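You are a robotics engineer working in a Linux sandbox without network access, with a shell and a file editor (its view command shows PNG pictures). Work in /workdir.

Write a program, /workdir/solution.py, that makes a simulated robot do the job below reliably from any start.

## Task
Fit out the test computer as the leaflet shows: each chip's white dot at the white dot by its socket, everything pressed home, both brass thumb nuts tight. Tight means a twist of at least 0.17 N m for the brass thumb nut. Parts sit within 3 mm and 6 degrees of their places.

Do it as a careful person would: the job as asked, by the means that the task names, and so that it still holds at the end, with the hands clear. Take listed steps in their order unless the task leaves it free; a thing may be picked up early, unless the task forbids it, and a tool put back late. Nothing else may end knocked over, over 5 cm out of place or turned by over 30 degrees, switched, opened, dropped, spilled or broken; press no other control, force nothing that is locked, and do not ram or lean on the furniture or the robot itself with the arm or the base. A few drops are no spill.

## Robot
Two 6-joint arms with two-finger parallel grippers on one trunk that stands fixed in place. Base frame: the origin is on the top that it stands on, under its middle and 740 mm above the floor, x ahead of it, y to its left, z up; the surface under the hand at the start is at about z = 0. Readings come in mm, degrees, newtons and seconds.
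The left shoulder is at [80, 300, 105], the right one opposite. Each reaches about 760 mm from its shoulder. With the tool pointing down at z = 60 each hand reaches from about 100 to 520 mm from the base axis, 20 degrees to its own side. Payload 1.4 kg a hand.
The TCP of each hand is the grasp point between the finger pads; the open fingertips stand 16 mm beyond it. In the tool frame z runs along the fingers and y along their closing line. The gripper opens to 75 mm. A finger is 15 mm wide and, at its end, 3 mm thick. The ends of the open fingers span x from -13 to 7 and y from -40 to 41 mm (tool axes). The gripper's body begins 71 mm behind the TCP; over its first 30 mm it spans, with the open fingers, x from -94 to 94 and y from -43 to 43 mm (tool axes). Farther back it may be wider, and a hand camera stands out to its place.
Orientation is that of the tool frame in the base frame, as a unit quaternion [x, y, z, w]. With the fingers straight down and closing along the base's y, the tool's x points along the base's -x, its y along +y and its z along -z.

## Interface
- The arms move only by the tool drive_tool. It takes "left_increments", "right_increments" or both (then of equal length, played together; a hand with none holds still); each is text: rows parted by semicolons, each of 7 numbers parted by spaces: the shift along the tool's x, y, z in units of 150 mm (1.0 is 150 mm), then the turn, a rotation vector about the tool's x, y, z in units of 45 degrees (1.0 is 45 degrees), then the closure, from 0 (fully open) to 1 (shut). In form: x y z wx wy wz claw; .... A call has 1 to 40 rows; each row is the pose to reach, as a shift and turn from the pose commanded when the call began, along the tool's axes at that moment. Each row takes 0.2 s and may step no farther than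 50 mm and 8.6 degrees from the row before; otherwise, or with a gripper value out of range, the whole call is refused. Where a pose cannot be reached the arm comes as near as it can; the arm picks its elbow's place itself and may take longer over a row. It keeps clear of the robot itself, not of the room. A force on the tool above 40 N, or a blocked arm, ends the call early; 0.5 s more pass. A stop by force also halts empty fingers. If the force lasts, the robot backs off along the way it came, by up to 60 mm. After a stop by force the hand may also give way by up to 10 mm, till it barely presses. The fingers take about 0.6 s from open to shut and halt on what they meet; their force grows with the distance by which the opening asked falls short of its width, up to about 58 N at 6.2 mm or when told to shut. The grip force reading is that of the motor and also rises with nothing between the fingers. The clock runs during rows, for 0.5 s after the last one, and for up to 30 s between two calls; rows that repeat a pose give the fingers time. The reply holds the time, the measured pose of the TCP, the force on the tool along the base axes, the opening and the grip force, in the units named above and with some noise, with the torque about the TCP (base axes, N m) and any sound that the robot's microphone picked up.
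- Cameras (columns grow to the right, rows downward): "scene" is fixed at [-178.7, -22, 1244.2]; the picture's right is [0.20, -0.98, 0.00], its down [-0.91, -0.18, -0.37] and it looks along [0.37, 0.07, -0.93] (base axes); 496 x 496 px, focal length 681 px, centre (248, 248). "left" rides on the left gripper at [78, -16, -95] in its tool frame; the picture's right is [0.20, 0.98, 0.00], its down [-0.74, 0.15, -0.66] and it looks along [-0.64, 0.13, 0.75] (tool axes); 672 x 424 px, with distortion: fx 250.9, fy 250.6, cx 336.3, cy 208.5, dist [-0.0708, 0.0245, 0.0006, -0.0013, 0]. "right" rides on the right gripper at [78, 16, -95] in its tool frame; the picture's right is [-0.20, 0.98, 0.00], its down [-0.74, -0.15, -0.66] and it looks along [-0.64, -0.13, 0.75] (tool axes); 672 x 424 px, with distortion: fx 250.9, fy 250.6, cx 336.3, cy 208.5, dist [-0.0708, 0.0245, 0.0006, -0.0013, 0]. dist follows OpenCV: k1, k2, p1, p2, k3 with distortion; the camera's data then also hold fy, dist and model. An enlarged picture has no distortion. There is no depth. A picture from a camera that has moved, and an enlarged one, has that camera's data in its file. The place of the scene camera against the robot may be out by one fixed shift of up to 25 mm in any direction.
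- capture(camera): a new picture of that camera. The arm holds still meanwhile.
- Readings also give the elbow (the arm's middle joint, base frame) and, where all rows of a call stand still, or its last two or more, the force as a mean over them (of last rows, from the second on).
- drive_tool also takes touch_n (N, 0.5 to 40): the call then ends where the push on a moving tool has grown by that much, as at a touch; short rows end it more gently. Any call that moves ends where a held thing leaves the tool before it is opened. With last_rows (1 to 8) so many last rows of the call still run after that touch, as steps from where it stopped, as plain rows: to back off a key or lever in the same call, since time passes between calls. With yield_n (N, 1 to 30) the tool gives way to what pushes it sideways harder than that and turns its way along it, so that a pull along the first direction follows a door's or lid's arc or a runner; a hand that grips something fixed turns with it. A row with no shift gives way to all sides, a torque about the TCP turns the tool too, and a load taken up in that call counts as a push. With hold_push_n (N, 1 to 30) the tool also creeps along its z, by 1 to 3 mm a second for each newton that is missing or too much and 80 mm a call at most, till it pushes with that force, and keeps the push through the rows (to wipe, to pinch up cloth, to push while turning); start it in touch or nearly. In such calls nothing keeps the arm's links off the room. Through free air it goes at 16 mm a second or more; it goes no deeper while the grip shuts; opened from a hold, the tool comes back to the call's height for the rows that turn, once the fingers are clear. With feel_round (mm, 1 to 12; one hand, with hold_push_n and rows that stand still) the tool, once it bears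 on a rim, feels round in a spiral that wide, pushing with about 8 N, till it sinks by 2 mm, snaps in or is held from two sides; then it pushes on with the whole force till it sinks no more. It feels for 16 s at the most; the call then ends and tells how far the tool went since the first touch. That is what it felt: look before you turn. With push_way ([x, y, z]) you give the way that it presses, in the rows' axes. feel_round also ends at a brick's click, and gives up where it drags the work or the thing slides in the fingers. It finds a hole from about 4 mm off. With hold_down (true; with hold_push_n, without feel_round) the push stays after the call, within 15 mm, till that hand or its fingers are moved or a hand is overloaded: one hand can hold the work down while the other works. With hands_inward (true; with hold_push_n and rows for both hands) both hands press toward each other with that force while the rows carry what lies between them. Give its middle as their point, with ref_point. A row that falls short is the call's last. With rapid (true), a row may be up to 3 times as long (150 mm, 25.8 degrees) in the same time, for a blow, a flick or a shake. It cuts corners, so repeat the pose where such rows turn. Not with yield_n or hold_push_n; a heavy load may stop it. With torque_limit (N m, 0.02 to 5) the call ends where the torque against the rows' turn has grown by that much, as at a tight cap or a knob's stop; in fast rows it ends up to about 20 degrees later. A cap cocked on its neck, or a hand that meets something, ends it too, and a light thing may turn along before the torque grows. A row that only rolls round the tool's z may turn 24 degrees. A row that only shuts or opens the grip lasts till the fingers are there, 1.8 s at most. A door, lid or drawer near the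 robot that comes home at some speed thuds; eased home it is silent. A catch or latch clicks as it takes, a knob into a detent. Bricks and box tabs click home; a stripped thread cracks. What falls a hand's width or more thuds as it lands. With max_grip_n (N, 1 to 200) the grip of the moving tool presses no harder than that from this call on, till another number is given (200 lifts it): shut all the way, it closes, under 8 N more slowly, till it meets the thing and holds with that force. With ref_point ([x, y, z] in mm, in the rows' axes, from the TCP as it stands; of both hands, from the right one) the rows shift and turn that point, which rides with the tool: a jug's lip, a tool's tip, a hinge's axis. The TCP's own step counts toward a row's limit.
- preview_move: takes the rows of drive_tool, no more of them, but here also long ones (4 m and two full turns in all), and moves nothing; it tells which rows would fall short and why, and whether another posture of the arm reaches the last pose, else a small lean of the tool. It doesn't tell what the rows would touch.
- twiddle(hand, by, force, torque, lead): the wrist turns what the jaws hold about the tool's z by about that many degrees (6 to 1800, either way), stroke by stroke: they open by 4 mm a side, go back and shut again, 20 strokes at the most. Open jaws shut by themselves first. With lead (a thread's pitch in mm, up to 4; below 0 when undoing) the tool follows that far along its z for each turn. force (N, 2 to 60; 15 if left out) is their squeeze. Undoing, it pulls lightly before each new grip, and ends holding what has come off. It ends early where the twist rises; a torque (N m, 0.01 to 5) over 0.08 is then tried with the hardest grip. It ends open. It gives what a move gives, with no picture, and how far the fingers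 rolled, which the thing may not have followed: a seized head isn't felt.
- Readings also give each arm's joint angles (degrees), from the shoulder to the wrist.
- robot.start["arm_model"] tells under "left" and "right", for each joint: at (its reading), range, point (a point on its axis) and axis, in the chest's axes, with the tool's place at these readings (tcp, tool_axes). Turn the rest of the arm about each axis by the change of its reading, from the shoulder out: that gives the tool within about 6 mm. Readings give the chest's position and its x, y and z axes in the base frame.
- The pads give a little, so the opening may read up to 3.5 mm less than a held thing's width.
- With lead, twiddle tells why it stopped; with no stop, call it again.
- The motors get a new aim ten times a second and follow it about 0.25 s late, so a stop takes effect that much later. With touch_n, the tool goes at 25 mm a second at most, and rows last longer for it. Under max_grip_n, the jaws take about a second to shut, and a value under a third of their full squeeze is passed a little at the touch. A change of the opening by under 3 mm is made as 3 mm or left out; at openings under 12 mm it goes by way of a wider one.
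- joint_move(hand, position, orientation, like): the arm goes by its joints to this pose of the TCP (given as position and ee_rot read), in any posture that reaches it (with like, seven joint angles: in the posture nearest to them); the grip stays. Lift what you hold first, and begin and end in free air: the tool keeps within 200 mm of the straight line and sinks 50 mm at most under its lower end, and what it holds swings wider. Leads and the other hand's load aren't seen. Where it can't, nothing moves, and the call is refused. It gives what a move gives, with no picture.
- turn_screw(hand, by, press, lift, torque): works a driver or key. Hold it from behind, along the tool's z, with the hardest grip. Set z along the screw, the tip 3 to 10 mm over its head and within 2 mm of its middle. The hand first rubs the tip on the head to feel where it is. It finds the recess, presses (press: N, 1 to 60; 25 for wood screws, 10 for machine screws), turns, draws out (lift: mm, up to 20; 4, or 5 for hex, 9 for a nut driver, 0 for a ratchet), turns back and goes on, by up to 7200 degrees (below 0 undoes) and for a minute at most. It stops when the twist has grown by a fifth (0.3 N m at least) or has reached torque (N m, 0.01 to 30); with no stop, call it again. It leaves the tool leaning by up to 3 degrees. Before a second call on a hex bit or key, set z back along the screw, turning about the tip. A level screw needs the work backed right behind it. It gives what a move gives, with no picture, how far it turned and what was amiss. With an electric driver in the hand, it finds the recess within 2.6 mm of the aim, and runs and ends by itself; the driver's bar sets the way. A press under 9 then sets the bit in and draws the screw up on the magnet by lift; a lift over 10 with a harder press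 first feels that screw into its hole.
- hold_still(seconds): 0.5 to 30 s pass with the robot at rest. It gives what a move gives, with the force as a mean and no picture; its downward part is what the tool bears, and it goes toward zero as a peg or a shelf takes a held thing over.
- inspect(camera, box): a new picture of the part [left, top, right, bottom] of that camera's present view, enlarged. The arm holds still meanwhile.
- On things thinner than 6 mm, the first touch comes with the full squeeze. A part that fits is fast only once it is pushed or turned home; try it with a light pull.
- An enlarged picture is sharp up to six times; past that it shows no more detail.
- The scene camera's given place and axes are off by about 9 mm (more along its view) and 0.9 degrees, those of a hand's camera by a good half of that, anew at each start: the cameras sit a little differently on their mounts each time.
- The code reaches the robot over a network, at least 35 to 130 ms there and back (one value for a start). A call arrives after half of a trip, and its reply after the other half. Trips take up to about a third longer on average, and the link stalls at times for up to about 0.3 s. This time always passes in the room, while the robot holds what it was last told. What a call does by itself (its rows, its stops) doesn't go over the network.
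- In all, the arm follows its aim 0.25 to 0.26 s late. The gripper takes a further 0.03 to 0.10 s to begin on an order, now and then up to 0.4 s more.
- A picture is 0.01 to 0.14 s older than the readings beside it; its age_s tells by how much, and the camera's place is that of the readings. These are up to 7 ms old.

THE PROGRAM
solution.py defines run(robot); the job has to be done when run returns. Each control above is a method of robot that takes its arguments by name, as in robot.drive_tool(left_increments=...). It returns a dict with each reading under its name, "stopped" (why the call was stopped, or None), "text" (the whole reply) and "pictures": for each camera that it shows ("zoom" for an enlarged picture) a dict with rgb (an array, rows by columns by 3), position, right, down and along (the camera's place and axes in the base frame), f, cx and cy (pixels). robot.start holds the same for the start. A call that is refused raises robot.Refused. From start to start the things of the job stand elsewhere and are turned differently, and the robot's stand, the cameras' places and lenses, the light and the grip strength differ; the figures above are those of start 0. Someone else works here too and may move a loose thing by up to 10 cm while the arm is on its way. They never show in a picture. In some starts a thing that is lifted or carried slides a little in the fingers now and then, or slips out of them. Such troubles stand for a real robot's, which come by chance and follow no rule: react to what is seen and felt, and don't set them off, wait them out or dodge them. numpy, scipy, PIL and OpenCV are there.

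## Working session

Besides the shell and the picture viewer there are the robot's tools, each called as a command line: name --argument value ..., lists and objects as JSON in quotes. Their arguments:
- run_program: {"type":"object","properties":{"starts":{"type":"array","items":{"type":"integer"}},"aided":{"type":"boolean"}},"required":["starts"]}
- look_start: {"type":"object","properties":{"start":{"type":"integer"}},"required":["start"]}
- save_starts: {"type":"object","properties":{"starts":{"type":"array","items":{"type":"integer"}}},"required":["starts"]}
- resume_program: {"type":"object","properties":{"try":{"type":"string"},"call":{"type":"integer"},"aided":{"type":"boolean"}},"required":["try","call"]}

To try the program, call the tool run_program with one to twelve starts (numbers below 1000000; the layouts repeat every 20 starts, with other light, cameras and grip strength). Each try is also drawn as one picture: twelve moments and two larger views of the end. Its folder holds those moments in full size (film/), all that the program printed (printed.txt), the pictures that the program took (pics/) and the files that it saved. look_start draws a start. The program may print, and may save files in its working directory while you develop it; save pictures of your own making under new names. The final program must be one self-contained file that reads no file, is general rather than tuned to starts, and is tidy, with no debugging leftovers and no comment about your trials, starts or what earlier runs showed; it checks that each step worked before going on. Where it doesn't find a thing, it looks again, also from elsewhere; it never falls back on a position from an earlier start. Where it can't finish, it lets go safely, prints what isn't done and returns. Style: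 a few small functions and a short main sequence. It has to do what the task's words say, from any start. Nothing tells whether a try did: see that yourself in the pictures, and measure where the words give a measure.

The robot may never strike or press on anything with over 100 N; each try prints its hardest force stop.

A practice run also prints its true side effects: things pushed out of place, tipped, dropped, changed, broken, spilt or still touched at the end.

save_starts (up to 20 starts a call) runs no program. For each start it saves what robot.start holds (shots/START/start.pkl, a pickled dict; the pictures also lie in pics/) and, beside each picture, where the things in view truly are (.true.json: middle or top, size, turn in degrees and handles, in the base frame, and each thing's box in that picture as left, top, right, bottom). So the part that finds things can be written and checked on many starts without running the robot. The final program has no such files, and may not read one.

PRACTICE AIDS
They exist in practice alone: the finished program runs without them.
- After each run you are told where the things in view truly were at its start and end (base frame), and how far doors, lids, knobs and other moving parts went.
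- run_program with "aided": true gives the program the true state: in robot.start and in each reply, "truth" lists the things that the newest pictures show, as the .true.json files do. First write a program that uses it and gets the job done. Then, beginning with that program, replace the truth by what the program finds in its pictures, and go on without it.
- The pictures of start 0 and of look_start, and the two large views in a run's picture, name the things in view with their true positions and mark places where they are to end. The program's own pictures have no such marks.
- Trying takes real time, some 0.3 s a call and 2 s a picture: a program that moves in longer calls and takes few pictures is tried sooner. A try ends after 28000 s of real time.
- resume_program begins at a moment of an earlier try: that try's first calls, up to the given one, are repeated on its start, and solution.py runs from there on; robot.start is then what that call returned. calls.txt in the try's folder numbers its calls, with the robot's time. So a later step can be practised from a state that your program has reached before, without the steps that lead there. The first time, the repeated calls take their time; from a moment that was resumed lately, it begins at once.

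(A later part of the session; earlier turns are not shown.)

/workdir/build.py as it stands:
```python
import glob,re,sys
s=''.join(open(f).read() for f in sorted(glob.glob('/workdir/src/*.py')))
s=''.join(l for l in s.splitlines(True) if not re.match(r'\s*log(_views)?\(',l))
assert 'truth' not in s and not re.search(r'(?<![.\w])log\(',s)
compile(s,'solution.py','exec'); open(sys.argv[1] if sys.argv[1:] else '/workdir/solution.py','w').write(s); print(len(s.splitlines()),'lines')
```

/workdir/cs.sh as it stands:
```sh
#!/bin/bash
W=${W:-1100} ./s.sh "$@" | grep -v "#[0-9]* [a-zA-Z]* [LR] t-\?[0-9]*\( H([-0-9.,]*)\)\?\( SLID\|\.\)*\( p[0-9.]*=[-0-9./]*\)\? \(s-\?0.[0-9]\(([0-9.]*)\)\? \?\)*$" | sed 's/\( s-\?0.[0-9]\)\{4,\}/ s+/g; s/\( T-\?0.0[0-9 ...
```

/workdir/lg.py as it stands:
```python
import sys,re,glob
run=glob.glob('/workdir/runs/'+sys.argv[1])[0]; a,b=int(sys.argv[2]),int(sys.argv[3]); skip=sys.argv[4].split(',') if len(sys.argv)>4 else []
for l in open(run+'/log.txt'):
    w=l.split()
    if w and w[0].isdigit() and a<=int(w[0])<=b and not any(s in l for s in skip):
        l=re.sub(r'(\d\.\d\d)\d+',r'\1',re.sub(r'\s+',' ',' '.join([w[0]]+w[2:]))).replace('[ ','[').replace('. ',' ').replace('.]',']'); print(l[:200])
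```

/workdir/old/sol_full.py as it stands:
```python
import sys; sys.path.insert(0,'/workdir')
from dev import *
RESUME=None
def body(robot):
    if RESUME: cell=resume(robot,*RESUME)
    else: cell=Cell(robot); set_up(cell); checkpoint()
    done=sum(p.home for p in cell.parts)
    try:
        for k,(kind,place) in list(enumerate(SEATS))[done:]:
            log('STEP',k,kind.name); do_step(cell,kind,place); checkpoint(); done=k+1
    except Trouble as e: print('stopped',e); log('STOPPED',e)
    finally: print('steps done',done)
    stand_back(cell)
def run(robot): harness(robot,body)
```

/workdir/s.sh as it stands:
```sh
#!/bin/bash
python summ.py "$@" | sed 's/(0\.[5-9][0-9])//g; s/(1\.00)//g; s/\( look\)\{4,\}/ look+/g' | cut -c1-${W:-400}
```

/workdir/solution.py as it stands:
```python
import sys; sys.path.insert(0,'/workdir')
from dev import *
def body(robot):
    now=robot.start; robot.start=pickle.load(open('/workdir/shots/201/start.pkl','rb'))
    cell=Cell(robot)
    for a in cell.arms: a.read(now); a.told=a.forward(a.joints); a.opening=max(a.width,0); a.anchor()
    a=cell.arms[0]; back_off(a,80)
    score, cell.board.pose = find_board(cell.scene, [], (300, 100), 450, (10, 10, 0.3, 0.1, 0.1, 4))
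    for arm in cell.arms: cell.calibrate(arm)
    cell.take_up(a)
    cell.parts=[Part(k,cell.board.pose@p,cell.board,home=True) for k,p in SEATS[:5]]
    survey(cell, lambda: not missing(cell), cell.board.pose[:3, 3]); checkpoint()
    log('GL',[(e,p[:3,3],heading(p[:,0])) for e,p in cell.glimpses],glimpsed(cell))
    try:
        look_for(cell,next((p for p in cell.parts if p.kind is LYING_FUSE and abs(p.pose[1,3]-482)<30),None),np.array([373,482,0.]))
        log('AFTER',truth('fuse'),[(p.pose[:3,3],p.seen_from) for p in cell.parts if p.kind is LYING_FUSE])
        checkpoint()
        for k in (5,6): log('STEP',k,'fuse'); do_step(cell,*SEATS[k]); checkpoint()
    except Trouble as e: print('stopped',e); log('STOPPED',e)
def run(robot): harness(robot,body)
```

```bash
cd /workdir && for r in 076 077 078 079 080 081; do W=2000 ./cs.sh "${r}_*"; done > /tmp/all.txt 2>/dev/null; grep -c "==" /tmp/all.txt; grep -o "!!@[0-9]* [A-Za-z]*([^)]*)" /tmp/all.txt | sed 's/!!@[0-9]* //' | sort | uniq -c | sort -rn; echo; grep "==\|memor.*!!\|card.*!!\|clamp.*!!\|red.*!!\|yello.*!!\|blue.*!!" /tmp/all.txt | grep -B1 "!!" | grep -v "^--" | cut -c1-330
```

```text
72
     29 Lost('the fuse is not where it was')
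     10 Trouble('the hand met something')
      8 Lost('the thumb nut is not where it was')
      7 Trouble('the arm was stopped on its way')
      5 Trouble('the fingers do not get round the fuse')
      5 Trouble('no fuse is in sight')
      4 Trouble('the fingers do not get round the thumb nut')
      4 Trouble('no clamp bar is in sight')
      4 Lost('the clamp bar is not where it was')
      4 Lost('the board, tray or rack is not where it was')
      3 Trouble('the fingers do not get round the heat sink')
      3 Trouble('no blue card is in sight')
      3 Lost('the heat sink is not where it was')
      2 Trouble('the thumb nut does not take')
      2 Trouble('the heat sink is not home')
      2 Trouble('the ROM is not home')
      2 Trouble("the fingers can't be set beside the fuse")
      1 Trouble('the yellow card is not home')
      1 Trouble('the video chip is not home')
      1 Trouble('the processor is not home')
      1 Trouble('the clock chip is not home')
      1 Trouble('the board is not in sight')
      1 Trouble('no thumb nut is in sight')
      1 Trouble('no memory module is in sight')
      1 Trouble("the fuse can't be brought to its seat")
      1 Lost('the video chip is not where it was')
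      1 Lost('the processor is not where it was')
      1 Lost('the blue card is not where it was')

== 076_start116
614 #10 memor R t-0 H(-1.3,1.0,-0.8)....... SLID p22=6.9/6.6 p22=5.7/7.6 H(-1.2,-2.3,-3.4) !!@680 Lost('the board, tray or rack is not where it was') H(0.5,0.1,0.6).... p22=6.8/2.3 p22=6.7/2.1 H(-0.2,0.3,-0.2)... p26=0.9/4.5 s0.0
888 #15 clamp L t-30 !!@894 Lost('the clamp bar is not where it was') look+ !!@960 Trouble('no clamp bar is in sight') look+ NOROUTE@1003 NOSIGHT+ look+ NOROUTE@1123 look+ !!@1153 Trouble('no clamp bar is in sight') look+ NOROUTE@1187 look+ !!@1213 Trouble('no clamp bar is in sight') look look look NOROUTE@1224 NOROUTE@1224 look
== 076_start135
1088 #15 clamp L t-0 !!@1091 Lost('the clamp bar is not where it was') look look look L t-0 H(-0.3,0.7,-0.4)..... p3.0=0.3/0.2 s0.6
== 077_start125
729 #14 blue R t-30 H(0.5,0.0,-0.4) SLID.... SLID p26=5.3/6.3 !!@771 Lost('the board, tray or rack is not where it was') H(10.4,-5.8,8.4).... SLID p26=6.0/7.2 <stopped in row 9 (right hand):@806> p26=5.7/6.8 <stopped in row 4 (right hand):@811> !!@812 Lost('the blue card is not where it was') NOSIGHT+ look+ NOROUTE@974 look NORO
== 077_start136
381 #6 fuse R(relay) t-30 !!@394 Lost('the clamp bar is not where it was') look look look L(DRAG) t0 look look R(relay) t-38 !!@444 Lost('the fuse is not where it was') look look L(DRAG) t-9 look look R(relay) t-30 D(-1.3,-1.7) D(-0.3,-0.3) L t-0 D(2.4,1.2) H(0.3,-0.7,4.3) stood-91 H(1.3,-1.1,5.6) stood-37 H(0.5,-0.2,-0.5) stood
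== 080_start159
564 #11 memor !!@564 Trouble('no memory module is in sight') look L t-0 H(-0.2,0.1,-0.5)... p22=0.8/4.3 s0.2
== 080_start176
805 #15 clamp L t-15 !!@817 Lost('the clamp bar is not where it was') look look look R t-46 H(-0.8,0.0,-0.9).... p3.0=0.8/0.3 s0.5
== 081_start163
668 #13 yello L t-0 H(0.7,0.3,0.2)... SLID p26=5.8/4.6 p26=5.3/4.5 s2.6 s2.6 !!@710 Trouble('the yellow card is not home') L t-0 H(-0.0,-0.4,-0.1)... p26=0.5/5.7 s0.1
```

```bash
cd /workdir && cp old/sol_full.py solution.py && python -c "import core" && python build.py old/built_086.py
```

```text
2159 lines
```

run_program --starts '[213,214,215,216,218,219,221,230,231,232,236,241]' --aided true

```text
start 213: the program ran to its end; ended at 2159 s after 1062 calls; force stops 0; side effects: none; picture: runs/086_start213/film.png
truly, at the start (base frame, mm): card clamp bar middle [467.0, 111.0, 4.0], turned 20.0 degrees; processor chip middle [244.0, 211.0, 16.0], turned -86.0 degrees; video chip middle [331.0, 257.0, 16.0], turned 94.0 degrees; test rom chip middle [239.0, 284.0, 16.0], turned 94.0 degrees; test rom chip middle [285.0, 280.0, 16.0], turned -86.0 degrees; clock chip middle [289.0, 212.0, 18.0], turned -86.0 degrees; heat sink middle [474.0, 253.0, 6.0], turned -95.0 degrees; blade fuse middle [164.0, 208.0, 3.0], turned -29.0 degrees; memory module middle [159.0, -190.0, 20.0], turned -86.0 degrees; memory module middle [187.0, -188.0, 20.0], turned -86.0 degrees; memory module middle [215.0, -186.0, 20.0], turned -86.0 degrees; memory module middle [242.0, -184.0, 20.0], turned -86.0 degrees; blue plug-in card middle [312.0, -179.0, 41.0], turned -86.0 degrees; yellow plug-in card middle [346.0, -177.0, 41.0], turned -86.0 degrees; red plug-in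 card middle [278.0, -181.0, 41.0], turned -86.0 degrees; brass thumb nut middle [462.0, -31.0, 7.0], turned -172.0 degrees
truly, at the end (base frame, mm): card clamp bar middle [362.0, 86.0, 90.0], turned 90.0 degrees; processor chip middle [277.0, 118.0, 20.0], turned -90.0 degrees; video chip middle [277.0, 46.0, 20.0], turned -90.0 degrees; test rom chip middle [277.0, -67.0, 20.0], turned -90.0 degrees; test rom chip middle [277.0, -16.0, 20.0], turned -90.0 degrees; clock chip middle [237.0, 122.0, 23.0], turned -89.0 degrees; heat sink middle [277.0, 46.0, 29.0], turned 90.0 degrees; blade fuse middle [239.0, 14.0, 27.0], turned -90.0 degrees; blade fuse middle [239.0, 56.0, 27.0], turned -90.0 degrees; memory module middle [328.0, -37.0, 29.0], turned -90.0 degrees; memory module middle [352.0, -37.0, 29.0], turned -90.0 degrees; memory module middle [376.0, -37.0, 29.0], turned -90.0 degrees; memory module middle [400.0, -37.0, 29.0], turned -90.0 degrees; blue plug-in card middle [334.0, 86.0, 52.0], turned -90.0 degrees; yellow plug-in card middle [360.0, 85.0, 52.0], turned -90.0 degrees; red plug-in card middle [386.0, 85.0, 52.0], turned -90.0 degrees
steps done 18
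calls 1062 robot s 2159 real 1499 (in calls 1106) cpu 160

start 214: the program ran to its end; ended at 2210 s after 1034 calls; force stops 0; side effects: none; picture: runs/086_start214/film.png
truly, at the start (base frame, mm): card clamp bar middle [453.0, 345.0, 4.0], turned 1.0 degrees; processor chip middle [180.0, 481.0, 16.0], turned -83.0 degrees; video chip middle [264.0, 532.0, 16.0], turned 97.0 degrees; test rom chip middle [171.0, 554.0, 16.0], turned 97.0 degrees; test rom chip middle [217.0, 553.0, 16.0], turned -83.0 degrees; clock chip middle [246.0, 465.0, 12.0], turned 102.0 degrees; heat sink middle [471.0, 219.0, 6.0], turned -169.0 degrees; blade fuse middle [479.0, 481.0, 3.0], turned 45.0 degrees; blade fuse middle [352.0, 514.0, 9.0], turned -11.0 degrees; memory module middle [121.0, 72.0, 20.0], turned -111.0 degrees; memory module middle [147.0, 62.0, 20.0], turned -111.0 degrees; memory module middle [173.0, 52.0, 20.0], turned -111.0 degrees; memory module middle [199.0, 42.0, 20.0], turned -111.0 degrees; blue plug-in card middle [264.0, 18.0, 41.0], turned -111.0 degrees; yellow plug-in card middle [296.0, 6.0, 41.0], turned -111.0 degrees; red plug-in card middle [232.0, 30.0, 41.0], turned -111.0 degrees
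truly, at the end (base frame, mm): card clamp bar middle [362.0, 335.0, 90.0], turned -90.0 degrees; processor chip middle [277.0, 368.0, 20.0], turned -90.0 degrees; test rom chip middle [277.0, 234.0, 20.0], turned -90.0 degrees; test rom chip middle [277.0, 183.0, 20.0], turned -90.0 degrees; clock chip middle [237.0, 372.0, 23.0], turned -90.0 degrees; heat sink middle [277.0, 296.0, 29.0], turned 90.0 degrees; blade fuse middle [239.0, 264.0, 27.0], turned -90.0 degrees; blade fuse middle [239.0, 306.0, 27.0], turned 90.0 degrees; memory module middle [328.0, 212.0, 29.0], turned -90.0 degrees; memory module middle [400.0, 212.0, 29.0], turned -90.0 degrees; memory module middle [376.0, 212.0, 29.0], turned -90.0 degrees; memory module middle [352.0, 212.0, 29.0], turned -90.0 degrees; blue plug-in card middle [334.0, 335.0, 52.0], turned -90.0 degrees; yellow plug-in card middle [360.0, 335.0, 52.0], turned -90.0 degrees; red plug-in card middle [386.0, 335.0, 52.0], turned -90.0 degrees; brass thumb nut middle [312.0, 335.0, 101.0], turned -62.0 degrees
steps done 18
calls 1034 robot s 2210 real 1490 (in calls 1118) cpu 150

start 215: the program ran to its end; ended at 2149 s after 1048 calls; force stops 0; side effects: none; picture: runs/086_start215/film.png
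truly, at the start (base frame, mm): card clamp bar middle [151.0, 489.0, 4.0], turned -139.0 degrees; processor chip middle [245.0, 593.0, 16.0], turned -106.0 degrees; video chip middle [343.0, 607.0, 16.0], turned 74.0 degrees; test rom chip middle [265.0, 664.0, 16.0], turned 74.0 degrees; test rom chip middle [307.0, 645.0, 16.0], turned -106.0 degrees; clock chip middle [288.0, 580.0, 18.0], turned -106.0 degrees; blade fuse middle [474.0, 453.0, 3.0], turned 146.0 degrees; blade fuse middle [415.0, 595.0, 9.0], turned 28.0 degrees; memory module middle [108.0, 87.0, 20.0], turned -95.0 degrees; memory module middle [136.0, 85.0, 20.0], turned -95.0 degrees; memory module middle [163.0, 82.0, 20.0], turned -95.0 degrees; memory module middle [191.0, 80.0, 20.0], turned -95.0 degrees; blue plug-in card middle [261.0, 74.0, 41.0], turned -95.0 degrees; yellow plug-in card middle [295.0, 71.0, 41.0], turned -95.0 degrees; red plug-in card middle [227.0, 77.0, 41.0], turned -95.0 degrees; brass thumb nut middle [414.0, 161.0, 7.0], turned 139.0 degrees
truly, at the end (base frame, mm): card clamp bar middle [361.0, 385.0, 90.0], turned 90.0 degrees; processor chip middle [277.0, 418.0, 20.0], turned -90.0 degrees; video chip middle [277.0, 346.0, 20.0], turned -90.0 degrees; test rom chip middle [277.0, 233.0, 20.0], turned -90.0 degrees; test rom chip middle [277.0, 284.0, 20.0], turned -90.0 degrees; clock chip middle [237.0, 422.0, 23.0], turned -90.0 degrees; heat sink middle [277.0, 346.0, 29.0], turned -90.0 degrees; blade fuse middle [239.0, 314.0, 27.0], turned -90.0 degrees; blade fuse middle [239.0, 356.0, 27.0], turned -90.0 degrees; memory module middle [328.0, 262.0, 29.0], turned -90.0 degrees; memory module middle [352.0, 262.0, 29.0], turned -90.0 degrees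; memory module middle [400.0, 262.0, 29.0], turned -90.0 degrees; memory module middle [376.0, 262.0, 29.0], turned -90.0 degrees; blue plug-in card middle [334.0, 385.0, 52.0], turned -90.0 degrees; yellow plug-in card middle [360.0, 385.0, 52.0], turned -90.0 degrees; red plug-in card middle [386.0, 385.0, 52.0], turned -90.0 degrees
steps done 18
calls 1048 robot s 2148 real 1497 (in calls 1120) cpu 156

start 216: the program ran to its end; ended at 2828 s after 1417 calls; force stops 1, the hardest at 40 N; side effects: none; picture: runs/086_start216/film.png
truly, at the start (base frame, mm): card clamp bar middle [477.0, 44.0, 4.0], turned 1.0 degrees; processor chip middle [233.0, 204.0, 16.0], turned -86.0 degrees; video chip middle [320.0, 251.0, 16.0], turned 94.0 degrees; test rom chip middle [228.0, 278.0, 16.0], turned 94.0 degrees; test rom chip middle [273.0, 274.0, 16.0], turned -86.0 degrees; clock chip middle [278.0, 206.0, 18.0], turned -86.0 degrees; heat sink middle [384.0, 363.0, 6.0], turned -144.0 degrees; blade fuse middle [482.0, -5.0, 11.0], turned 159.0 degrees; blade fuse middle [447.0, 106.0, 3.0], turned 5.0 degrees; memory module middle [166.0, -205.0, 20.0], turned -85.0 degrees; memory module middle [194.0, -202.0, 20.0], turned -85.0 degrees; memory module middle [222.0, -200.0, 20.0], turned -85.0 degrees; memory module middle [250.0, -197.0, 20.0], turned -85.0 degrees; blue plug-in card middle [319.0, -191.0, 41.0], turned -85.0 degrees; yellow plug-in card middle [353.0, -187.0, 41.0], turned -85.0 degrees; red plug-in card middle [285.0, -194.0, 41.0], turned -85.0 degrees
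truly, at the end (base frame, mm): card clamp bar middle [346.0, 45.0, 23.0], turned -151.0 degrees; processor chip middle [277.0, 118.0, 20.0], turned -90.0 degrees; video chip middle [277.0, 46.0, 20.0], turned -90.0 degrees; test rom chip middle [277.0, -67.0, 20.0], turned -90.0 degrees; test rom chip middle [277.0, -16.0, 20.0], turned -90.0 degrees; clock chip middle [237.0, 122.0, 23.0], turned -90.0 degrees; heat sink middle [277.0, 46.0, 29.0], turned 90.0 degrees; blade fuse middle [239.0, 14.0, 27.0], turned 90.0 degrees; blade fuse middle [239.0, 56.0, 27.0], turned -90.0 degrees; memory module middle [328.0, -38.0, 29.0], turned -90.0 degrees; memory module middle [352.0, -38.0, 29.0], turned -90.0 degrees; memory module middle [376.0, -38.0, 29.0], turned -90.0 degrees; memory module middle [400.0, -38.0, 29.0], turned -90.0 degrees; blue plug-in card middle [334.0, 85.0, 52.0], turned -90.0 degrees; yellow plug-in card middle [360.0, 85.0, 52.0], turned -90.0 degrees; red plug-in card middle [386.0, 85.0, 52.0], turned -90.0 degrees
stopped the clamp bar can't be fitted (no clamp bar is in sight)
steps done 15
calls 1417 robot s 2828 real 1796 (in calls 1248) cpu 318

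start 218: the program ran to its end; ended at 2151 s after 1085 calls; force stops 0; side effects: none; picture: runs/086_start218/film.png
truly, at the start (base frame, mm): card clamp bar middle [469.0, 451.0, 4.0], turned -16.0 degrees; processor chip middle [240.0, 522.0, 16.0], turned -90.0 degrees; video chip middle [330.0, 563.0, 16.0], turned 90.0 degrees; test rom chip middle [240.0, 596.0, 16.0], turned 90.0 degrees; test rom chip middle [285.0, 589.0, 16.0], turned -90.0 degrees; clock chip middle [285.0, 521.0, 18.0], turned -90.0 degrees; heat sink middle [153.0, 441.0, 6.0], turned 42.0 degrees; blade fuse middle [461.0, 554.0, 3.0], turned -167.0 degrees; blade fuse middle [382.0, 699.0, 3.0], turned -23.0 degrees; memory module middle [198.0, 71.0, 20.0], turned -87.0 degrees; memory module middle [226.0, 73.0, 20.0], turned -87.0 degrees; memory module middle [254.0, 74.0, 20.0], turned -87.0 degrees; memory module middle [282.0, 76.0, 20.0], turned -87.0 degrees; blue plug-in card middle [351.0, 79.0, 41.0], turned -87.0 degrees; yellow plug-in card middle [385.0, 81.0, 41.0], turned -87.0 degrees; red plug-in card middle [317.0, 77.0, 41.0], turned -87.0 degrees
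truly, at the end (base frame, mm): card clamp bar middle [362.0, 386.0, 90.0], turned -90.0 degrees; processor chip middle [277.0, 418.0, 20.0], turned -90.0 degrees; video chip middle [277.0, 346.0, 20.0], turned -90.0 degrees; test rom chip middle [277.0, 284.0, 20.0], turned -90.0 degrees; test rom chip middle [277.0, 233.0, 20.0], turned -90.0 degrees; clock chip middle [237.0, 422.0, 23.0], turned -90.0 degrees; heat sink middle [277.0, 346.0, 29.0], turned -90.0 degrees; blade fuse middle [239.0, 356.0, 27.0], turned -90.0 degrees; blade fuse middle [239.0, 314.0, 27.0], turned 90.0 degrees; memory module middle [376.0, 262.0, 29.0], turned -90.0 degrees; memory module middle [400.0, 262.0, 29.0], turned -90.0 degrees; memory module middle [352.0, 262.0, 29.0], turned -90.0 degrees; memory module middle [328.0, 262.0, 29.0], turned -90.0 degrees; blue plug-in card middle [334.0, 385.0, 52.0], turned -90.0 degrees; yellow plug-in card middle [360.0, 385.0, 52.0], turned -90.0 degrees; red plug-in card middle [386.0, 385.0, 52.0], turned -90.0 degrees
steps done 18
calls 1085 robot s 2151 real 1521 (in calls 1140) cpu 156

start 219: the program ran to its end; ended at 2048 s after 996 calls; force stops 0; side effects: none; picture: runs/086_start219/film.png
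truly, at the start (base frame, mm): card clamp bar middle [427.0, 225.0, 4.0], turned -14.0 degrees; processor chip middle [73.0, 457.0, 16.0], turned -88.0 degrees; video chip middle [162.0, 500.0, 16.0], turned 92.0 degrees; test rom chip middle [71.0, 531.0, 16.0], turned 92.0 degrees; test rom chip middle [116.0, 525.0, 16.0], turned -88.0 degrees; clock chip middle [118.0, 457.0, 18.0], turned -88.0 degrees; heat sink middle [304.0, 540.0, 6.0], turned -97.0 degrees; blade fuse middle [372.0, 481.0, 3.0], turned -97.0 degrees; blade fuse middle [110.0, 624.0, 3.0], turned -1.0 degrees; memory module middle [124.0, 62.0, 20.0], turned -100.0 degrees; memory module middle [152.0, 57.0, 20.0], turned -100.0 degrees; memory module middle [179.0, 52.0, 20.0], turned -100.0 degrees; memory module middle [207.0, 47.0, 20.0], turned -100.0 degrees; blue plug-in card middle [276.0, 36.0, 41.0], turned -100.0 degrees; yellow plug-in card middle [309.0, 30.0, 41.0], turned -100.0 degrees; red plug-in card middle [242.0, 41.0, 41.0], turned -100.0 degrees
truly, at the end (base frame, mm): card clamp bar middle [312.0, 336.0, 90.0], turned 90.0 degrees; processor chip middle [227.0, 368.0, 20.0], turned -90.0 degrees; video chip middle [227.0, 296.0, 20.0], turned -90.0 degrees; test rom chip middle [227.0, 234.0, 20.0], turned -90.0 degrees; test rom chip middle [227.0, 183.0, 20.0], turned -90.0 degrees; clock chip middle [187.0, 372.0, 23.0], turned -90.0 degrees; heat sink middle [227.0, 296.0, 29.0], turned 90.0 degrees; blade fuse middle [189.0, 306.0, 27.0], turned 90.0 degrees; blade fuse middle [189.0, 264.0, 27.0], turned -90.0 degrees; blue plug-in card middle [284.0, 335.0, 52.0], turned -90.0 degrees; yellow plug-in card middle [310.0, 335.0, 52.0], turned -90.0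 degrees; red plug-in card middle [336.0, 335.0, 52.0], turned -90.0 degrees; brass thumb nut middle [360.0, 335.0, 101.0], turned 63.0 degrees; brass thumb nut middle [262.0, 335.0, 101.0], turned 61.0 degrees; test computer board middle [265.0, 280.0, 51.0], turned -90.0 degrees; control panel middle [305.0, -188.0, 28.0], turned 0.0 degrees
steps done 18
calls 996 robot s 2048 real 1404 (in calls 1067) cpu 138

start 221: the program ran to its end; ended at 2379 s after 1168 calls; force stops 1, the hardest at 40 N; side effects: none; picture: runs/086_start221/film.png
truly, at the start (base frame, mm): card clamp bar middle [478.0, 422.0, 4.0], turned 16.0 degrees; processor chip middle [226.0, 520.0, 16.0], turned -89.0 degrees; video chip middle [315.0, 562.0, 16.0], turned 91.0 degrees; test rom chip middle [225.0, 594.0, 16.0], turned 91.0 degrees; test rom chip middle [270.0, 588.0, 16.0], turned -89.0 degrees; clock chip middle [271.0, 520.0, 18.0], turned -89.0 degrees; heat sink middle [453.0, 664.0, 6.0], turned -21.0 degrees; blade fuse middle [290.0, 693.0, 3.0], turned 10.0 degrees; blade fuse middle [359.0, 486.0, 6.0], turned 92.0 degrees; memory module middle [157.0, 103.0, 20.0], turned -97.0 degrees; memory module middle [185.0, 100.0, 20.0], turned -97.0 degrees; memory module middle [212.0, 97.0, 20.0], turned -97.0 degrees; memory module middle [240.0, 94.0, 20.0], turned -97.0 degrees; blue plug-in card middle [309.0, 86.0, 41.0], turned -97.0 degrees; yellow plug-in card middle [343.0, 82.0, 41.0], turned -97.0 degrees; red plug-in card middle [276.0, 90.0, 41.0], turned -97.0 degrees
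truly, at the end (base frame, mm): card clamp bar middle [361.0, 386.0, 90.0], turned -90.0 degrees; processor chip middle [277.0, 418.0, 20.0], turned -90.0 degrees; video chip middle [277.0, 346.0, 20.0], turned -90.0 degrees; test rom chip middle [277.0, 284.0, 20.0], turned -90.0 degrees; test rom chip middle [277.0, 233.0, 20.0], turned -90.0 degrees; clock chip middle [237.0, 422.0, 22.0], turned -90.0 degrees; heat sink middle [277.0, 346.0, 29.0], turned -90.0 degrees; blade fuse middle [239.0, 314.0, 27.0], turned 90.0 degrees; blade fuse middle [239.0, 356.0, 27.0], turned 90.0 degrees; memory module middle [352.0, 262.0, 29.0], turned -90.0 degrees; memory module middle [400.0, 262.0, 29.0], turned -90.0 degrees; memory module middle [376.0, 262.0, 29.0], turned -90.0 degrees; memory module middle [328.0, 262.0, 29.0], turned -90.0 degrees; blue plug-in card middle [334.0, 385.0, 52.0], turned -90.0 degrees; yellow plug-in card middle [360.0, 385.0, 52.0], turned -90.0 degrees; red plug-in card middle [386.0, 385.0, 52.0], turned -90.0 degrees
steps done 18
calls 1168 robot s 2379 real 1614 (in calls 1243) cpu 156

start 230: the program ran to its end; ended at 2262 s after 1155 calls; force stops 1, the hardest at 40 N; side effects: none; picture: runs/086_start230/film.png
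truly, at the start (base frame, mm): card clamp bar middle [467.0, 375.0, 4.0], turned 6.0 degrees; processor chip middle [123.0, 545.0, 16.0], turned -96.0 degrees; video chip middle [217.0, 575.0, 16.0], turned 84.0 degrees; test rom chip middle [131.0, 618.0, 16.0], turned 84.0 degrees; test rom chip middle [175.0, 606.0, 16.0], turned -96.0 degrees; clock chip middle [168.0, 539.0, 18.0], turned -96.0 degrees; heat sink middle [132.0, 379.0, 6.0], turned 172.0 degrees; blade fuse middle [134.0, 691.0, 3.0], turned -45.0 degrees; blade fuse middle [227.0, 492.0, 4.0], turned -166.0 degrees; memory module middle [181.0, 64.0, 20.0], turned -86.0 degrees; memory module middle [209.0, 66.0, 20.0], turned -86.0 degrees; memory module middle [237.0, 68.0, 20.0], turned -86.0 degrees; memory module middle [265.0, 71.0, 20.0], turned -86.0 degrees; blue plug-in card middle [334.0, 76.0, 41.0], turned -86.0 degrees; yellow plug-in card middle [368.0, 78.0, 41.0], turned -86.0 degrees; red plug-in card middle [301.0, 73.0, 41.0], turned -86.0 degrees
truly, at the end (base frame, mm): card clamp bar middle [362.0, 385.0, 90.0], turned -90.0 degrees; processor chip middle [277.0, 418.0, 20.0], turned -90.0 degrees; video chip middle [277.0, 346.0, 20.0], turned -90.0 degrees; test rom chip middle [277.0, 284.0, 20.0], turned -90.0 degrees; clock chip middle [237.0, 422.0, 23.0], turned -90.0 degrees; heat sink middle [277.0, 346.0, 29.0], turned -90.0 degrees; blade fuse middle [239.0, 314.0, 27.0], turned -90.0 degrees; blade fuse middle [239.0, 356.0, 27.0], turned 90.0 degrees; blue plug-in card middle [334.0, 385.0, 52.0], turned -90.0 degrees; yellow plug-in card middle [360.0, 385.0, 52.0], turned -90.0 degrees; red plug-in card middle [386.0, 385.0, 52.0], turned -90.0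 degrees; brass thumb nut middle [410.0, 385.0, 101.0], turned -59.0 degrees; brass thumb nut middle [312.0, 385.0, 101.0], turned 86.0 degrees; test computer board middle [315.0, 330.0, 51.0], turned -90.0 degrees; arcade stick case middle [295.0, -400.0, 29.0], turned -90.0 degrees; lever unit middle [440.0, -295.0, 41.0], turned -82.0 degrees
steps done 18
calls 1155 robot s 2262 real 1560 (in calls 1166) cpu 171

start 231: the program ran to its end; ended at 2189 s after 1074 calls; force stops 0; side effects: none; picture: runs/086_start231/film.png
truly, at the start (base frame, mm): card clamp bar middle [83.0, 100.0, 4.0], turned 127.0 degrees; processor chip middle [172.0, 376.0, 16.0], turned -83.0 degrees; video chip middle [257.0, 427.0, 16.0], turned 97.0 degrees; test rom chip middle [209.0, 448.0, 16.0], turned -83.0 degrees; clock chip middle [217.0, 380.0, 18.0], turned -83.0 degrees; heat sink middle [413.0, 299.0, 6.0], turned -165.0 degrees; blade fuse middle [-23.0, 412.0, 3.0], turned -52.0 degrees; blade fuse middle [126.0, 233.0, 3.0], turned 89.0 degrees; memory module middle [167.0, -54.0, 20.0], turned -108.0 degrees; memory module middle [194.0, -63.0, 20.0], turned -108.0 degrees; memory module middle [221.0, -71.0, 20.0], turned -108.0 degrees; memory module middle [247.0, -80.0, 20.0], turned -108.0 degrees; blue plug-in card middle [314.0, -101.0, 41.0], turned -108.0 degrees; yellow plug-in card middle [346.0, -111.0, 41.0], turned -108.0 degrees; red plug-in card middle [281.0, -91.0, 41.0], turned -108.0 degrees; brass thumb nut middle [403.0, 111.0, 7.0], turned -23.0 degrees
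truly, at the end (base frame, mm): card clamp bar middle [312.0, 234.0, 90.0], turned -90.0 degrees; processor chip middle [227.0, 268.0, 20.0], turned -90.0 degrees; clock chip middle [187.0, 272.0, 23.0], turned -89.0 degrees; heat sink middle [227.0, 196.0, 29.0], turned 90.0 degrees; blade fuse middle [189.0, 164.0, 27.0], turned -90.0 degrees; blade fuse middle [189.0, 206.0, 27.0], turned 90.0 degrees; blue plug-in card middle [284.0, 235.0, 52.0], turned -90.0 degrees; yellow plug-in card middle [310.0, 235.0, 52.0], turned -90.0 degrees; red plug-in card middle [336.0, 235.0, 52.0], turned -90.0 degrees; brass thumb nut middle [360.0, 235.0, 101.0], turned -31.0 degrees; brass thumb nut middle [262.0, 235.0, 101.0], turned 4.0 degrees; control panel middle [305.0, -288.0, 28.0], turned 0.0 degrees; panel rest middle [305.0, -288.0, 13.0], turned 0.0 degrees; test computer board middle [265.0, 180.0, 51.0], turned -90.0 degrees; leaflet middle [560.0, 203.0, 133.0], turned -90.0 degrees; lever unit middle [390.0, -445.0, 41.0], turned -82.0 degrees
steps done 18
calls 1074 robot s 2188 real 1470 (in calls 1078) cpu 166

start 232: the program ran to its end; ended at 2126 s after 1034 calls; force stops 0; side effects: none; picture: runs/086_start232/film.png
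truly, at the start (base frame, mm): card clamp bar middle [469.0, 103.0, 4.0], turned 22.0 degrees; processor chip middle [257.0, 223.0, 16.0], turned -89.0 degrees; video chip middle [346.0, 266.0, 16.0], turned 91.0 degrees; test rom chip middle [255.0, 297.0, 16.0], turned 91.0 degrees; test rom chip middle [300.0, 291.0, 16.0], turned -89.0 degrees; clock chip middle [302.0, 223.0, 18.0], turned -89.0 degrees; heat sink middle [365.0, 380.0, 6.0], turned -166.0 degrees; blade fuse middle [395.0, 259.0, 9.0], turned 137.0 degrees; blade fuse middle [296.0, 362.0, 3.0], turned 15.0 degrees; memory module middle [228.0, -255.0, 20.0], turned -83.0 degrees; memory module middle [256.0, -251.0, 20.0], turned -83.0 degrees; memory module middle [284.0, -248.0, 20.0], turned -83.0 degrees; memory module middle [311.0, -245.0, 20.0], turned -83.0 degrees; blue plug-in card middle [381.0, -236.0, 41.0], turned -83.0 degrees; yellow plug-in card middle [414.0, -232.0, 41.0], turned -83.0 degrees; red plug-in card middle [347.0, -240.0, 41.0], turned -83.0 degrees
truly, at the end (base frame, mm): card clamp bar middle [361.0, 85.0, 90.0], turned 90.0 degrees; processor chip middle [277.0, 118.0, 20.0], turned -90.0 degrees; video chip middle [277.0, 46.0, 20.0], turned -90.0 degrees; test rom chip middle [277.0, -67.0, 20.0], turned -90.0 degrees; test rom chip middle [277.0, -16.0, 20.0], turned -90.0 degrees; clock chip middle [237.0, 122.0, 23.0], turned -90.0 degrees; heat sink middle [277.0, 46.0, 29.0], turned 91.0 degrees; blade fuse middle [239.0, 14.0, 27.0], turned 90.0 degrees; blade fuse middle [239.0, 56.0, 27.0], turned 90.0 degrees; memory module middle [328.0, -38.0, 29.0], turned -90.0 degrees; memory module middle [352.0, -37.0, 29.0], turned -90.0 degrees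; memory module middle [376.0, -38.0, 29.0], turned -90.0 degrees; memory module middle [400.0, -37.0, 29.0], turned -90.0 degrees; blue plug-in card middle [334.0, 85.0, 52.0], turned -90.0 degrees; yellow plug-in card middle [360.0, 85.0, 52.0], turned -90.0 degrees; red plug-in card middle [386.0, 85.0, 52.0], turned -90.0 degrees
steps done 18
calls 1034 robot s 2126 real 1452 (in calls 1106) cpu 145

start 236: the program ran to its end; ended at 2772 s after 1406 calls; force stops 0; side effects: none; picture: runs/086_start236/film.png
truly, at the start (base frame, mm): card clamp bar middle [477.0, 44.0, 4.0], turned 1.0 degrees; processor chip middle [233.0, 204.0, 16.0], turned -86.0 degrees; video chip middle [320.0, 251.0, 16.0], turned 94.0 degrees; test rom chip middle [228.0, 278.0, 16.0], turned 94.0 degrees; test rom chip middle [273.0, 274.0, 16.0], turned -86.0 degrees; clock chip middle [278.0, 206.0, 18.0], turned -86.0 degrees; heat sink middle [384.0, 363.0, 6.0], turned -144.0 degrees; blade fuse middle [482.0, -5.0, 11.0], turned 159.0 degrees; blade fuse middle [447.0, 106.0, 3.0], turned 5.0 degrees; memory module middle [166.0, -205.0, 20.0], turned -85.0 degrees; memory module middle [194.0, -202.0, 20.0], turned -85.0 degrees; memory module middle [222.0, -200.0, 20.0], turned -85.0 degrees; memory module middle [250.0, -197.0, 20.0], turned -85.0 degrees; blue plug-in card middle [319.0, -191.0, 41.0], turned -85.0 degrees; yellow plug-in card middle [353.0, -187.0, 41.0], turned -85.0 degrees; red plug-in card middle [285.0, -194.0, 41.0], turned -85.0 degrees
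truly, at the end (base frame, mm): card clamp bar middle [362.0, 86.0, 90.0], turned 90.0 degrees; processor chip middle [277.0, 118.0, 20.0], turned -90.0 degrees; video chip middle [277.0, 46.0, 20.0], turned -90.0 degrees; test rom chip middle [277.0, -67.0, 20.0], turned -90.0 degrees; test rom chip middle [277.0, -16.0, 20.0], turned -90.0 degrees; clock chip middle [237.0, 122.0, 23.0], turned -89.0 degrees; heat sink middle [277.0, 46.0, 29.0], turned 90.0 degrees; blade fuse middle [239.0, 14.0, 27.0], turned -90.0 degrees; blade fuse middle [239.0, 56.0, 27.0], turned -90.0 degrees; memory module middle [328.0, -38.0, 29.0], turned -90.0 degrees; memory module middle [352.0, -37.0, 29.0], turned -90.0 degrees; memory module middle [376.0, -38.0, 29.0], turned -90.0 degrees; memory module middle [400.0, -37.0, 29.0], turned -90.0 degrees; blue plug-in card middle [334.0, 85.0, 52.0], turned -90.0 degrees; yellow plug-in card middle [360.0, 85.0, 52.0], turned -90.0 degrees; red plug-in card middle [386.0, 86.0, 52.0], turned -90.0 degrees
steps done 18
calls 1406 robot s 2772 real 1849 (in calls 1354) cpu 238

start 241: the program ran to its end; ended at 2333 s after 1127 calls; force stops 0; side effects: none; picture: runs/086_start241/film.png
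truly, at the start (base frame, mm): card clamp bar middle [478.0, 422.0, 4.0], turned 16.0 degrees; processor chip middle [226.0, 520.0, 16.0], turned -89.0 degrees; video chip middle [315.0, 562.0, 16.0], turned 91.0 degrees; test rom chip middle [225.0, 594.0, 16.0], turned 91.0 degrees; test rom chip middle [270.0, 588.0, 16.0], turned -89.0 degrees; clock chip middle [271.0, 520.0, 18.0], turned -89.0 degrees; heat sink middle [453.0, 664.0, 6.0], turned -21.0 degrees; blade fuse middle [290.0, 693.0, 3.0], turned 10.0 degrees; blade fuse middle [359.0, 486.0, 6.0], turned 92.0 degrees; memory module middle [157.0, 103.0, 20.0], turned -97.0 degrees; memory module middle [185.0, 100.0, 20.0], turned -97.0 degrees; memory module middle [212.0, 97.0, 20.0], turned -97.0 degrees; memory module middle [240.0, 94.0, 20.0], turned -97.0 degrees; blue plug-in card middle [309.0, 86.0, 41.0], turned -97.0 degrees; yellow plug-in card middle [343.0, 82.0, 41.0], turned -97.0 degrees; red plug-in card middle [276.0, 90.0, 41.0], turned -97.0 degrees
truly, at the end (base frame, mm): card clamp bar middle [360.0, 385.0, 90.0], turned -90.0 degrees; processor chip middle [277.0, 418.0, 20.0], turned -90.0 degrees; video chip middle [277.0, 346.0, 20.0], turned -90.0 degrees; test rom chip middle [277.0, 284.0, 20.0], turned -90.0 degrees; test rom chip middle [277.0, 233.0, 20.0], turned -90.0 degrees; clock chip middle [237.0, 422.0, 23.0], turned -91.0 degrees; heat sink middle [277.0, 346.0, 29.0], turned -90.0 degrees; blade fuse middle [239.0, 314.0, 27.0], turned 90.0 degrees; blade fuse middle [239.0, 356.0, 27.0], turned 90.0 degrees; memory module middle [328.0, 262.0, 29.0], turned -90.0 degrees; memory module middle [376.0, 262.0, 29.0], turned -90.0 degrees; memory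 module middle [400.0, 262.0, 29.0], turned -90.0 degrees; memory module middle [352.0, 262.0, 29.0], turned -90.0 degrees; blue plug-in card middle [334.0, 385.0, 52.0], turned -90.0 degrees; yellow plug-in card middle [360.0, 385.0, 52.0], turned -90.0 degrees; red plug-in card middle [386.0, 385.0, 52.0], turned -90.0 degrees
steps done 18
calls 1127 robot s 2333 real 1587 (in calls 1170) cpu 171
```

```bash
cd /workdir && W=700 ./cs.sh '086_*' | grep "==\|!!\|stopped" | sed 's/\(NOROUTE@[0-9]* \)\+/NR /g'
```

```text
== 086_start213
== 086_start214
351 #6 fuse L(relay) t10 !!@356 Lost('the fuse is not where it was') look look L t-0 D(1.5,1.3) H(-0.1,-0.5,-0.7) stood-88 H(-1.0,-1.2,-4.0) stood-32 H(-0.1,0.2,0.5).. p20=0.6/5.7 s0.1
== 086_start215
438 #7 heat L(DRAG) t15 look look L t-0 D(-1.7,-1.2) <None@465> !!@466 Trouble('the arm was stopped on its way') L t-0 D(-1.6,0.1).. s-0.5
== 086_start216
407 #6 fuse R(relay) t-20 !!@419 Lost('the fuse is not where it was') look+ R(DRAG) t0 look look look R(relay) t-30 !!@479 Trouble('the fingers do not get round the fuse') R(relay) t-30 R t-0 D(1.9,2.2) D(0.2,-0.2) H(-0.3,-0.2,3.8) stood-91 H(0.4,-1.2,4.8) stood-36 H(0.7,-0.4,0.4) stood-0 H(-0.1,-0.1,-0.9).. SLID. p20=0.3/5.5 s-0.1
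889 #14 blue R t-30 H(0.6,-0.0,-0.4)...... p26=-3.5/0.2 H(0.8,-0.2,0.6)... <stopped in row 16 (right hand)@959> p30=0.3/6.6 s0.2
969 #15 clamp L t-30 !!@975 Lost('the clamp bar is not where it was') look+ !!@1035 Trouble('no clamp bar is in sight') look look look NR look+ !!@1091 Trouble('no clamp bar is in sight') look+ NR NOSIGHT+ look+ NR look+ NR !!@1254 Trouble('no clamp bar is in sight') look+ NR look look !!@1309 Trouble('no clamp bar is in sight') look+ NR look look look !!@1363 Trouble('no clamp bar is in sight') look+ NR look+ !!@1415 Trouble('no clamp bar is in sight')
== 086_start218
350 #6 fuse L(relay) t-38 !!@353 Lost('the fuse is not where it was') look+ L(DRAG) t0 look+ L(relay) t-30 D(2.9,4.9) D(0.2,0.7) L t-0 D(3.6,3.1) D(0.6,0.4) H(-0.0,-0.9,5.4) stood-102 H(2.1,-2.2,12.0) stood-54 H(1.5,-0.3,3.8) stood-4 H(-0.2,-0.1,-1.1)... p20=0.6/5.2 s0.2
== 086_start219
== 086_start221
277 #5 fuse L(DRAG) t22 <stopped in row 22 (left hand):@286> look look L(DRAG) t18 look look L t-0 D(1.4,2.4) D(0.4,0.3) H(-0.1,0.4,1.1) stood-98 H(0.6,-0.9,6.3) stood-45 H(1.3,-0.8,1.1) stood-1 H(-0.1,-0.0,-0.2).... p20=0.2/5.1 s0.2 L t-0 H(0.1,-0.2,0.3) SLID.. p20=0.7/4.9 s0.0
== 086_start230
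102 #0 proce L t-0.. <stopped in row 6 (left hand): @120> s0.0
397 #6 fuse L(relay) t-38 !!@400 Lost('the fuse is not where it was') look look look L(DRAG) t0 look+ L(relay) t-30 D(1.9,2.9) D(0.3,-0.0) L t-0 D(1.2,1.1) H(0.3,0.7,2.3) stood-85 H(-0.3,-0.6,-1.8) stood-27 H(-0.3,-0.1,-0.9)... p20=0.6/6.2 s0.2
986 #17 thumb L t-0 !!@991 Lost('the thumb nut is not where it was') look+ L t-15 D(-0.4,-0.1) H(-0.7,0.7,-0.9).. p-4=6.1 strokeleft..29 s5.9 s4.9 s4.2 s3.8 s3.2 s2.5 s1.9 s1.5 s0.9 T0+ s0.0 T0+ T0.13 T0.21 s-0.5 T0.20 T0.41 s-0.4 T0.17 T0.49
== 086_start231
352 #6 fuse L(DRAG) t30 look look L t-0 <None@379> !!@380 Trouble('the fingers do not get round the fuse') L(DRAG) t0 <None@385> !!@386 Trouble('the arm was stopped on its way') L(DRAG) t0 look look L t-0 D(2.1,1.9) D(0.0,0.1) H(0.2,-0.2,-0.2) stood-108 H(-1.5,-2.0,-7.7) stood-55 H(-1.5,0.3,-3.6) stood-4 H(-0.1,0.0,-0.2)... p20=-0.2/5.2 s0.1
== 086_start232
== 086_start236
420 #6 fuse R(relay) t-30 !!@426 Lost('the fuse is not where it was') look+ R(DRAG) t0 look+ R(relay) t-30 !!@501 Lost('the clamp bar is not where it was') look+ R(DRAG) t-38 look+ R(DRAG) t22 look+ R(relay) t-15 D(-2.4,-0.9) L t-10 D(1.6,1.5) D(0.3,0.0) H(-1.4,0.2,-1.2) stood-78 H(0.1,-0.5,-3.9) stood-22 H(-0.5,-0.1,-0.2) stood-0 H(-0.3,0.4,-1.0) SLID... p20=-0.1/5.6 s0.2
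== 086_start241
```

```bash
cd /workdir && python lg.py 086_start216 400 500 | grep -v "LOOKOUT\|candidate\|search BOARD\|find_stock\|fit_holder" | sed 's/array//g;s/np.float64//g' | cut -c1-230 | head -90
```

```text
400 held [-9 3 1] tilt 3 est 0 w 17.9 F [-0.7 -0.1 1.3]
401 held [-9 3 1] tilt 3 est 0 w 17.9 F [-2.2 0.9 3.2]
402 fit#264 sight BOARD 0.67 n=524 [0.7 0.4 -0.5 0 0.1 0.1] 0.1s
402 fit#265 see_held fuse 0.30 n=40 [0.2 -0 0 -0 -0 -0 ] 0.1s
402 fit#266 see_held fuse 0.50 n=67 [0.3 -0 -0.2 0 -0.4 -0.1] 0.1s
402 SLID 0.29 0.49
402 pushed 20 0.06 5.74 [0.37 -0.37 0.05 0.13 -0.56 0.05] [-2.2 0.9 3.2]
405 fit#267 sight BOARD 0.70 n=614 [-0.2 0.2 0.3 -0.1 0.1 -0.1] 0.4s
407 fit#268 sight BOARD 0.79 n=598 [-0.2 1.1 -0.9 -0.1 0.2 0.1] 0.3s
407 fit#269 seated 5
407 seen at seat 0.80 0.32 0.56 [0.18 0.14 0.29 2 -0.85 0.39]
407 CHECKPOINT
407 STEP 6 fuse
407 MOVE fuse right False grip 10.51 [482.66 -5.53 20 -0.28 -0.02 -112.14] [-319.39 0.81] tilt -20.00 [6.15 -0 17.73]
413 fit#270 sight fuse 0.49 n=80 [3.6 -7.8 -0.7 0.1 -0.1 1.8] 0.3s
415 fit#271 sight fuse 0.61 n=38 [0.3 -1.7 -6.3 -0 0.2 -0.1] 0.4s
418 fit#272 sight fuse 0.46 n=104 [-0.1 0.2 -0.8 -0 -0.1 0.7] 0.5s
419 gripped [1.39 -0 0.38 -0 -0.07 -0 ] 0.0
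419 TROUBLE Lost('the fuse is not where it was')
428 fit#274 fit_loose LYING_FUSE 0.81 n=113 [2 -1.6 -6.5 0.4 3.8 1.7] 0.2s
428 fit#275 fit_loose LYING_FUSE 0.52 n=135 [2.1 0.3 -4 2.2 4 1.6] 0.2s
428 score fuse [(0.81), (0.52)] [490.76 -2.17 13.52 -3.54 2.84 -111.48]
435 fit#280 fit_loose LYING_FUSE 0.71 n=64 [-0 -0.6 -0.2 -0.9 -11 5 ] 0.2s
435 fit#281 fit_loose LYING_FUSE 0.56 n=112 [1.4 0.8 -1.9 10.6 0.1 -3.5] 0.3s
435 score fuse [(0.71), (0.56)] [486.94 6.11 19.79 10.18 -7.9 -107.9 ]
435 FOUND fuse loose [486.09 7.72 22.04 10.18 -7.9 -107.9 ]
438 fit#283 fit_loose LYING_FUSE 0.82 n=43 [3.5 -7.6 -0.2 -0 -0.1 -2.8] 0.2s
438 fit#284 fit_loose LYING_FUSE 0.37 n=63 [5.1 -9.8 -13.3 1.1 7.4 -1.8] 0.1s
438 fit#285 fit_loose LYING_FUSE 0.29 n=96 [4.3 -6.2 -0.7 -0 0 -5.6] 0.2s
438 fit#286 fit_loose LYING_FUSE 0.42 n=69 [5.6 -8.2 -10 -3.1 5.2 -5.9] 0.2s
438 score fuse [(0.82), (0.42)] [489.77 -1.14 19.76 0.04 -0.06 -110.76]
438 CONFIRMED fuse False [489.72 -1.13 20.01 0.04 -0.06 -110.76]
438 MOVE fuse right False DRAG 7.67 [489.72 -1.13 20.01 0.04 -0.06 -110.76] [-35 -60.62] tilt 0.06 [11.46 -0.31 20.57]
443 fit#287 sight fuse 0.68 n=29 [-4.4 1.4 -0.4 0 -0 0.1] 0.5s
445 fit#288 sight fuse 0.61 n=78 [0.7 -0.6 -0.8 0.4 0.2 -1.3] 0.5s
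452 dragged [-10.54 -7.11 -18.21 -3.29 2.9 -0.32] [1.5 1.8 1.5] [([445.0, -60.0, 11.0], [8.0, 13.0], 164.0, 90), ([239.0, 56.0, 26.0], [17.0, 36.0], -90.0, 0)]
459 fit#290 fit_loose BAR 0.78 n=634 [0.8 -0.4 0.1 -0 -0.1 -0.9] 1.0s
459 score clamp bar [(0.78)] [450.28 -17.02 -0.18 0.07 -0.08 -91.95]
459 FOUND clamp bar loose [450.28 -17.02 -0.18 0.07 -0.08 -91.95]
460 fit#291 fit_loose LYING_FUSE 0.90 n=101 [-0.8 -0.7 1.1 -4.8 4.5 3.8] 0.2s
460 fit#292 fit_loose LYING_FUSE 0.57 n=75 [1.4 0.7 -1 3.3 -0 4 ] 0.2s
460 score fuse [(0.9), (0.57)] [454.01 -56.25 8.62 -7.43 -1.61 -107.14]
460 FOUND fuse loose [454.35 -56.63 7.12 -7.43 -1.61 -107.14]
464 fit#294 fit_loose LYING_FUSE 0.73 n=98 [-0.3 -0.5 0.3 -0.1 0.3 0.6] 0.5s
464 fit#295 fit_loose LYING_FUSE 0.79 n=129 [-0.1 -0.4 0.4 3.4 -3.4 0.7] 0.6s
464 fit#296 fit_loose LYING_FUSE 0.53 n=116 [1.6 1.8 -1.7 0 -0.1 0.5] 0.8s
464 fit#297 fit_loose LYING_FUSE 0.53 n=133 [0.1 1.7 -0.2 10 -4.8 0.8] 0.4s
464 score fuse [(0.73), (0.53)] [454.24 -57.02 7.77 -0.33 0.14 -106.55]
464 CONFIRMED fuse False [454.39 -56.98 7.52 -0.33 0.14 -106.55]
467 fit#299 fit_loose BAR 0.50 n=477 [0.5 3.3 -1.9 -0.1 0 -0.2] 1.0s
467 fit#300 fit_loose BAR 0.87 n=367 [-0 -0.2 -0.4 -0.2 -0 -0.1] 0.1s
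467 score clamp bar [(0.87)] [450.27 -17.19 -0.61 -0.1 -0.28 -92.06]
467 CONFIRMED clamp bar False [448.33 -9.11 12.39 -0.1 -0.28 -92.06]
467 MOVE fuse right False grip 15.97 [454.39 -56.98 7.52 -0.33 0.14 -106.55] [-291.13 52.26] tilt -30.00 [8.24 -0.01 17.66]
472 fit#301 sight fuse 0.64 n=137 [-0.4 0.6 -4.7 -0.5 0.2 -0.2] 0.8s
474 fit#302 sight fuse 0.60 n=154 [0.8 -0.3 0 -0.5 0.4 0.1] 0.6s
479 fit#303 sight fuse 0.60 n=158 [-0.5 -0 -0.6 -0.5 0.3 0.1] 0.4s
479 TROUBLE Trouble('the fingers do not get round the fuse')
482 MOVE fuse right False grip 22.87 [453.95 -56.42 7.52 -0.33 0.14 -106.71] [-290.69 51.7 ] tilt -30.00 [8.24 -0.01 17.66]
485 fit#304 sight fuse 0.61 n=144 [0.5 -0.5 -4 -0.4 0.2 0.1] 0.5s
487 fit#305 sight fuse 0.64 n=155 [0.3 -0.1 -0.7 -0.6 0.8 -0.9] 0.3s
490 fit#306 sight fuse 0.63 n=153 [0 -0.2 -0.2 -0.6 0 0.1] 0.2s
491 gripped [-0.65 -2.14 0.04 7.58 -0.71 12.94] 17.9
492 held [-6 2 5] tilt 92 est 3 w 17.9 F [0.4 -0.2 -2 ]
493 fit#307 stays clamp bar 0.65 n=252 [3.1 -2.1 0.3 -0.8 -0.1 2.8] 0.2s
494 held [-5 -8 1] tilt 91 est 0 w 17.9 F [2 1.3 -0.2]
495 held [-5 -8 1] tilt 91 est 0 w 17.9 F [0.2 1.1 0.8]
496 held [-5 -8 1] tilt 91 est 0 w 17.9 F [-0.7 -2.7 8.6]
498 MOVE fuse right True grip 4.40 [163.26 -4.72 0 -0 -0 -90 ] [84.33 17.46] tilt -1.40e-14 [-1 0 16.3]
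```

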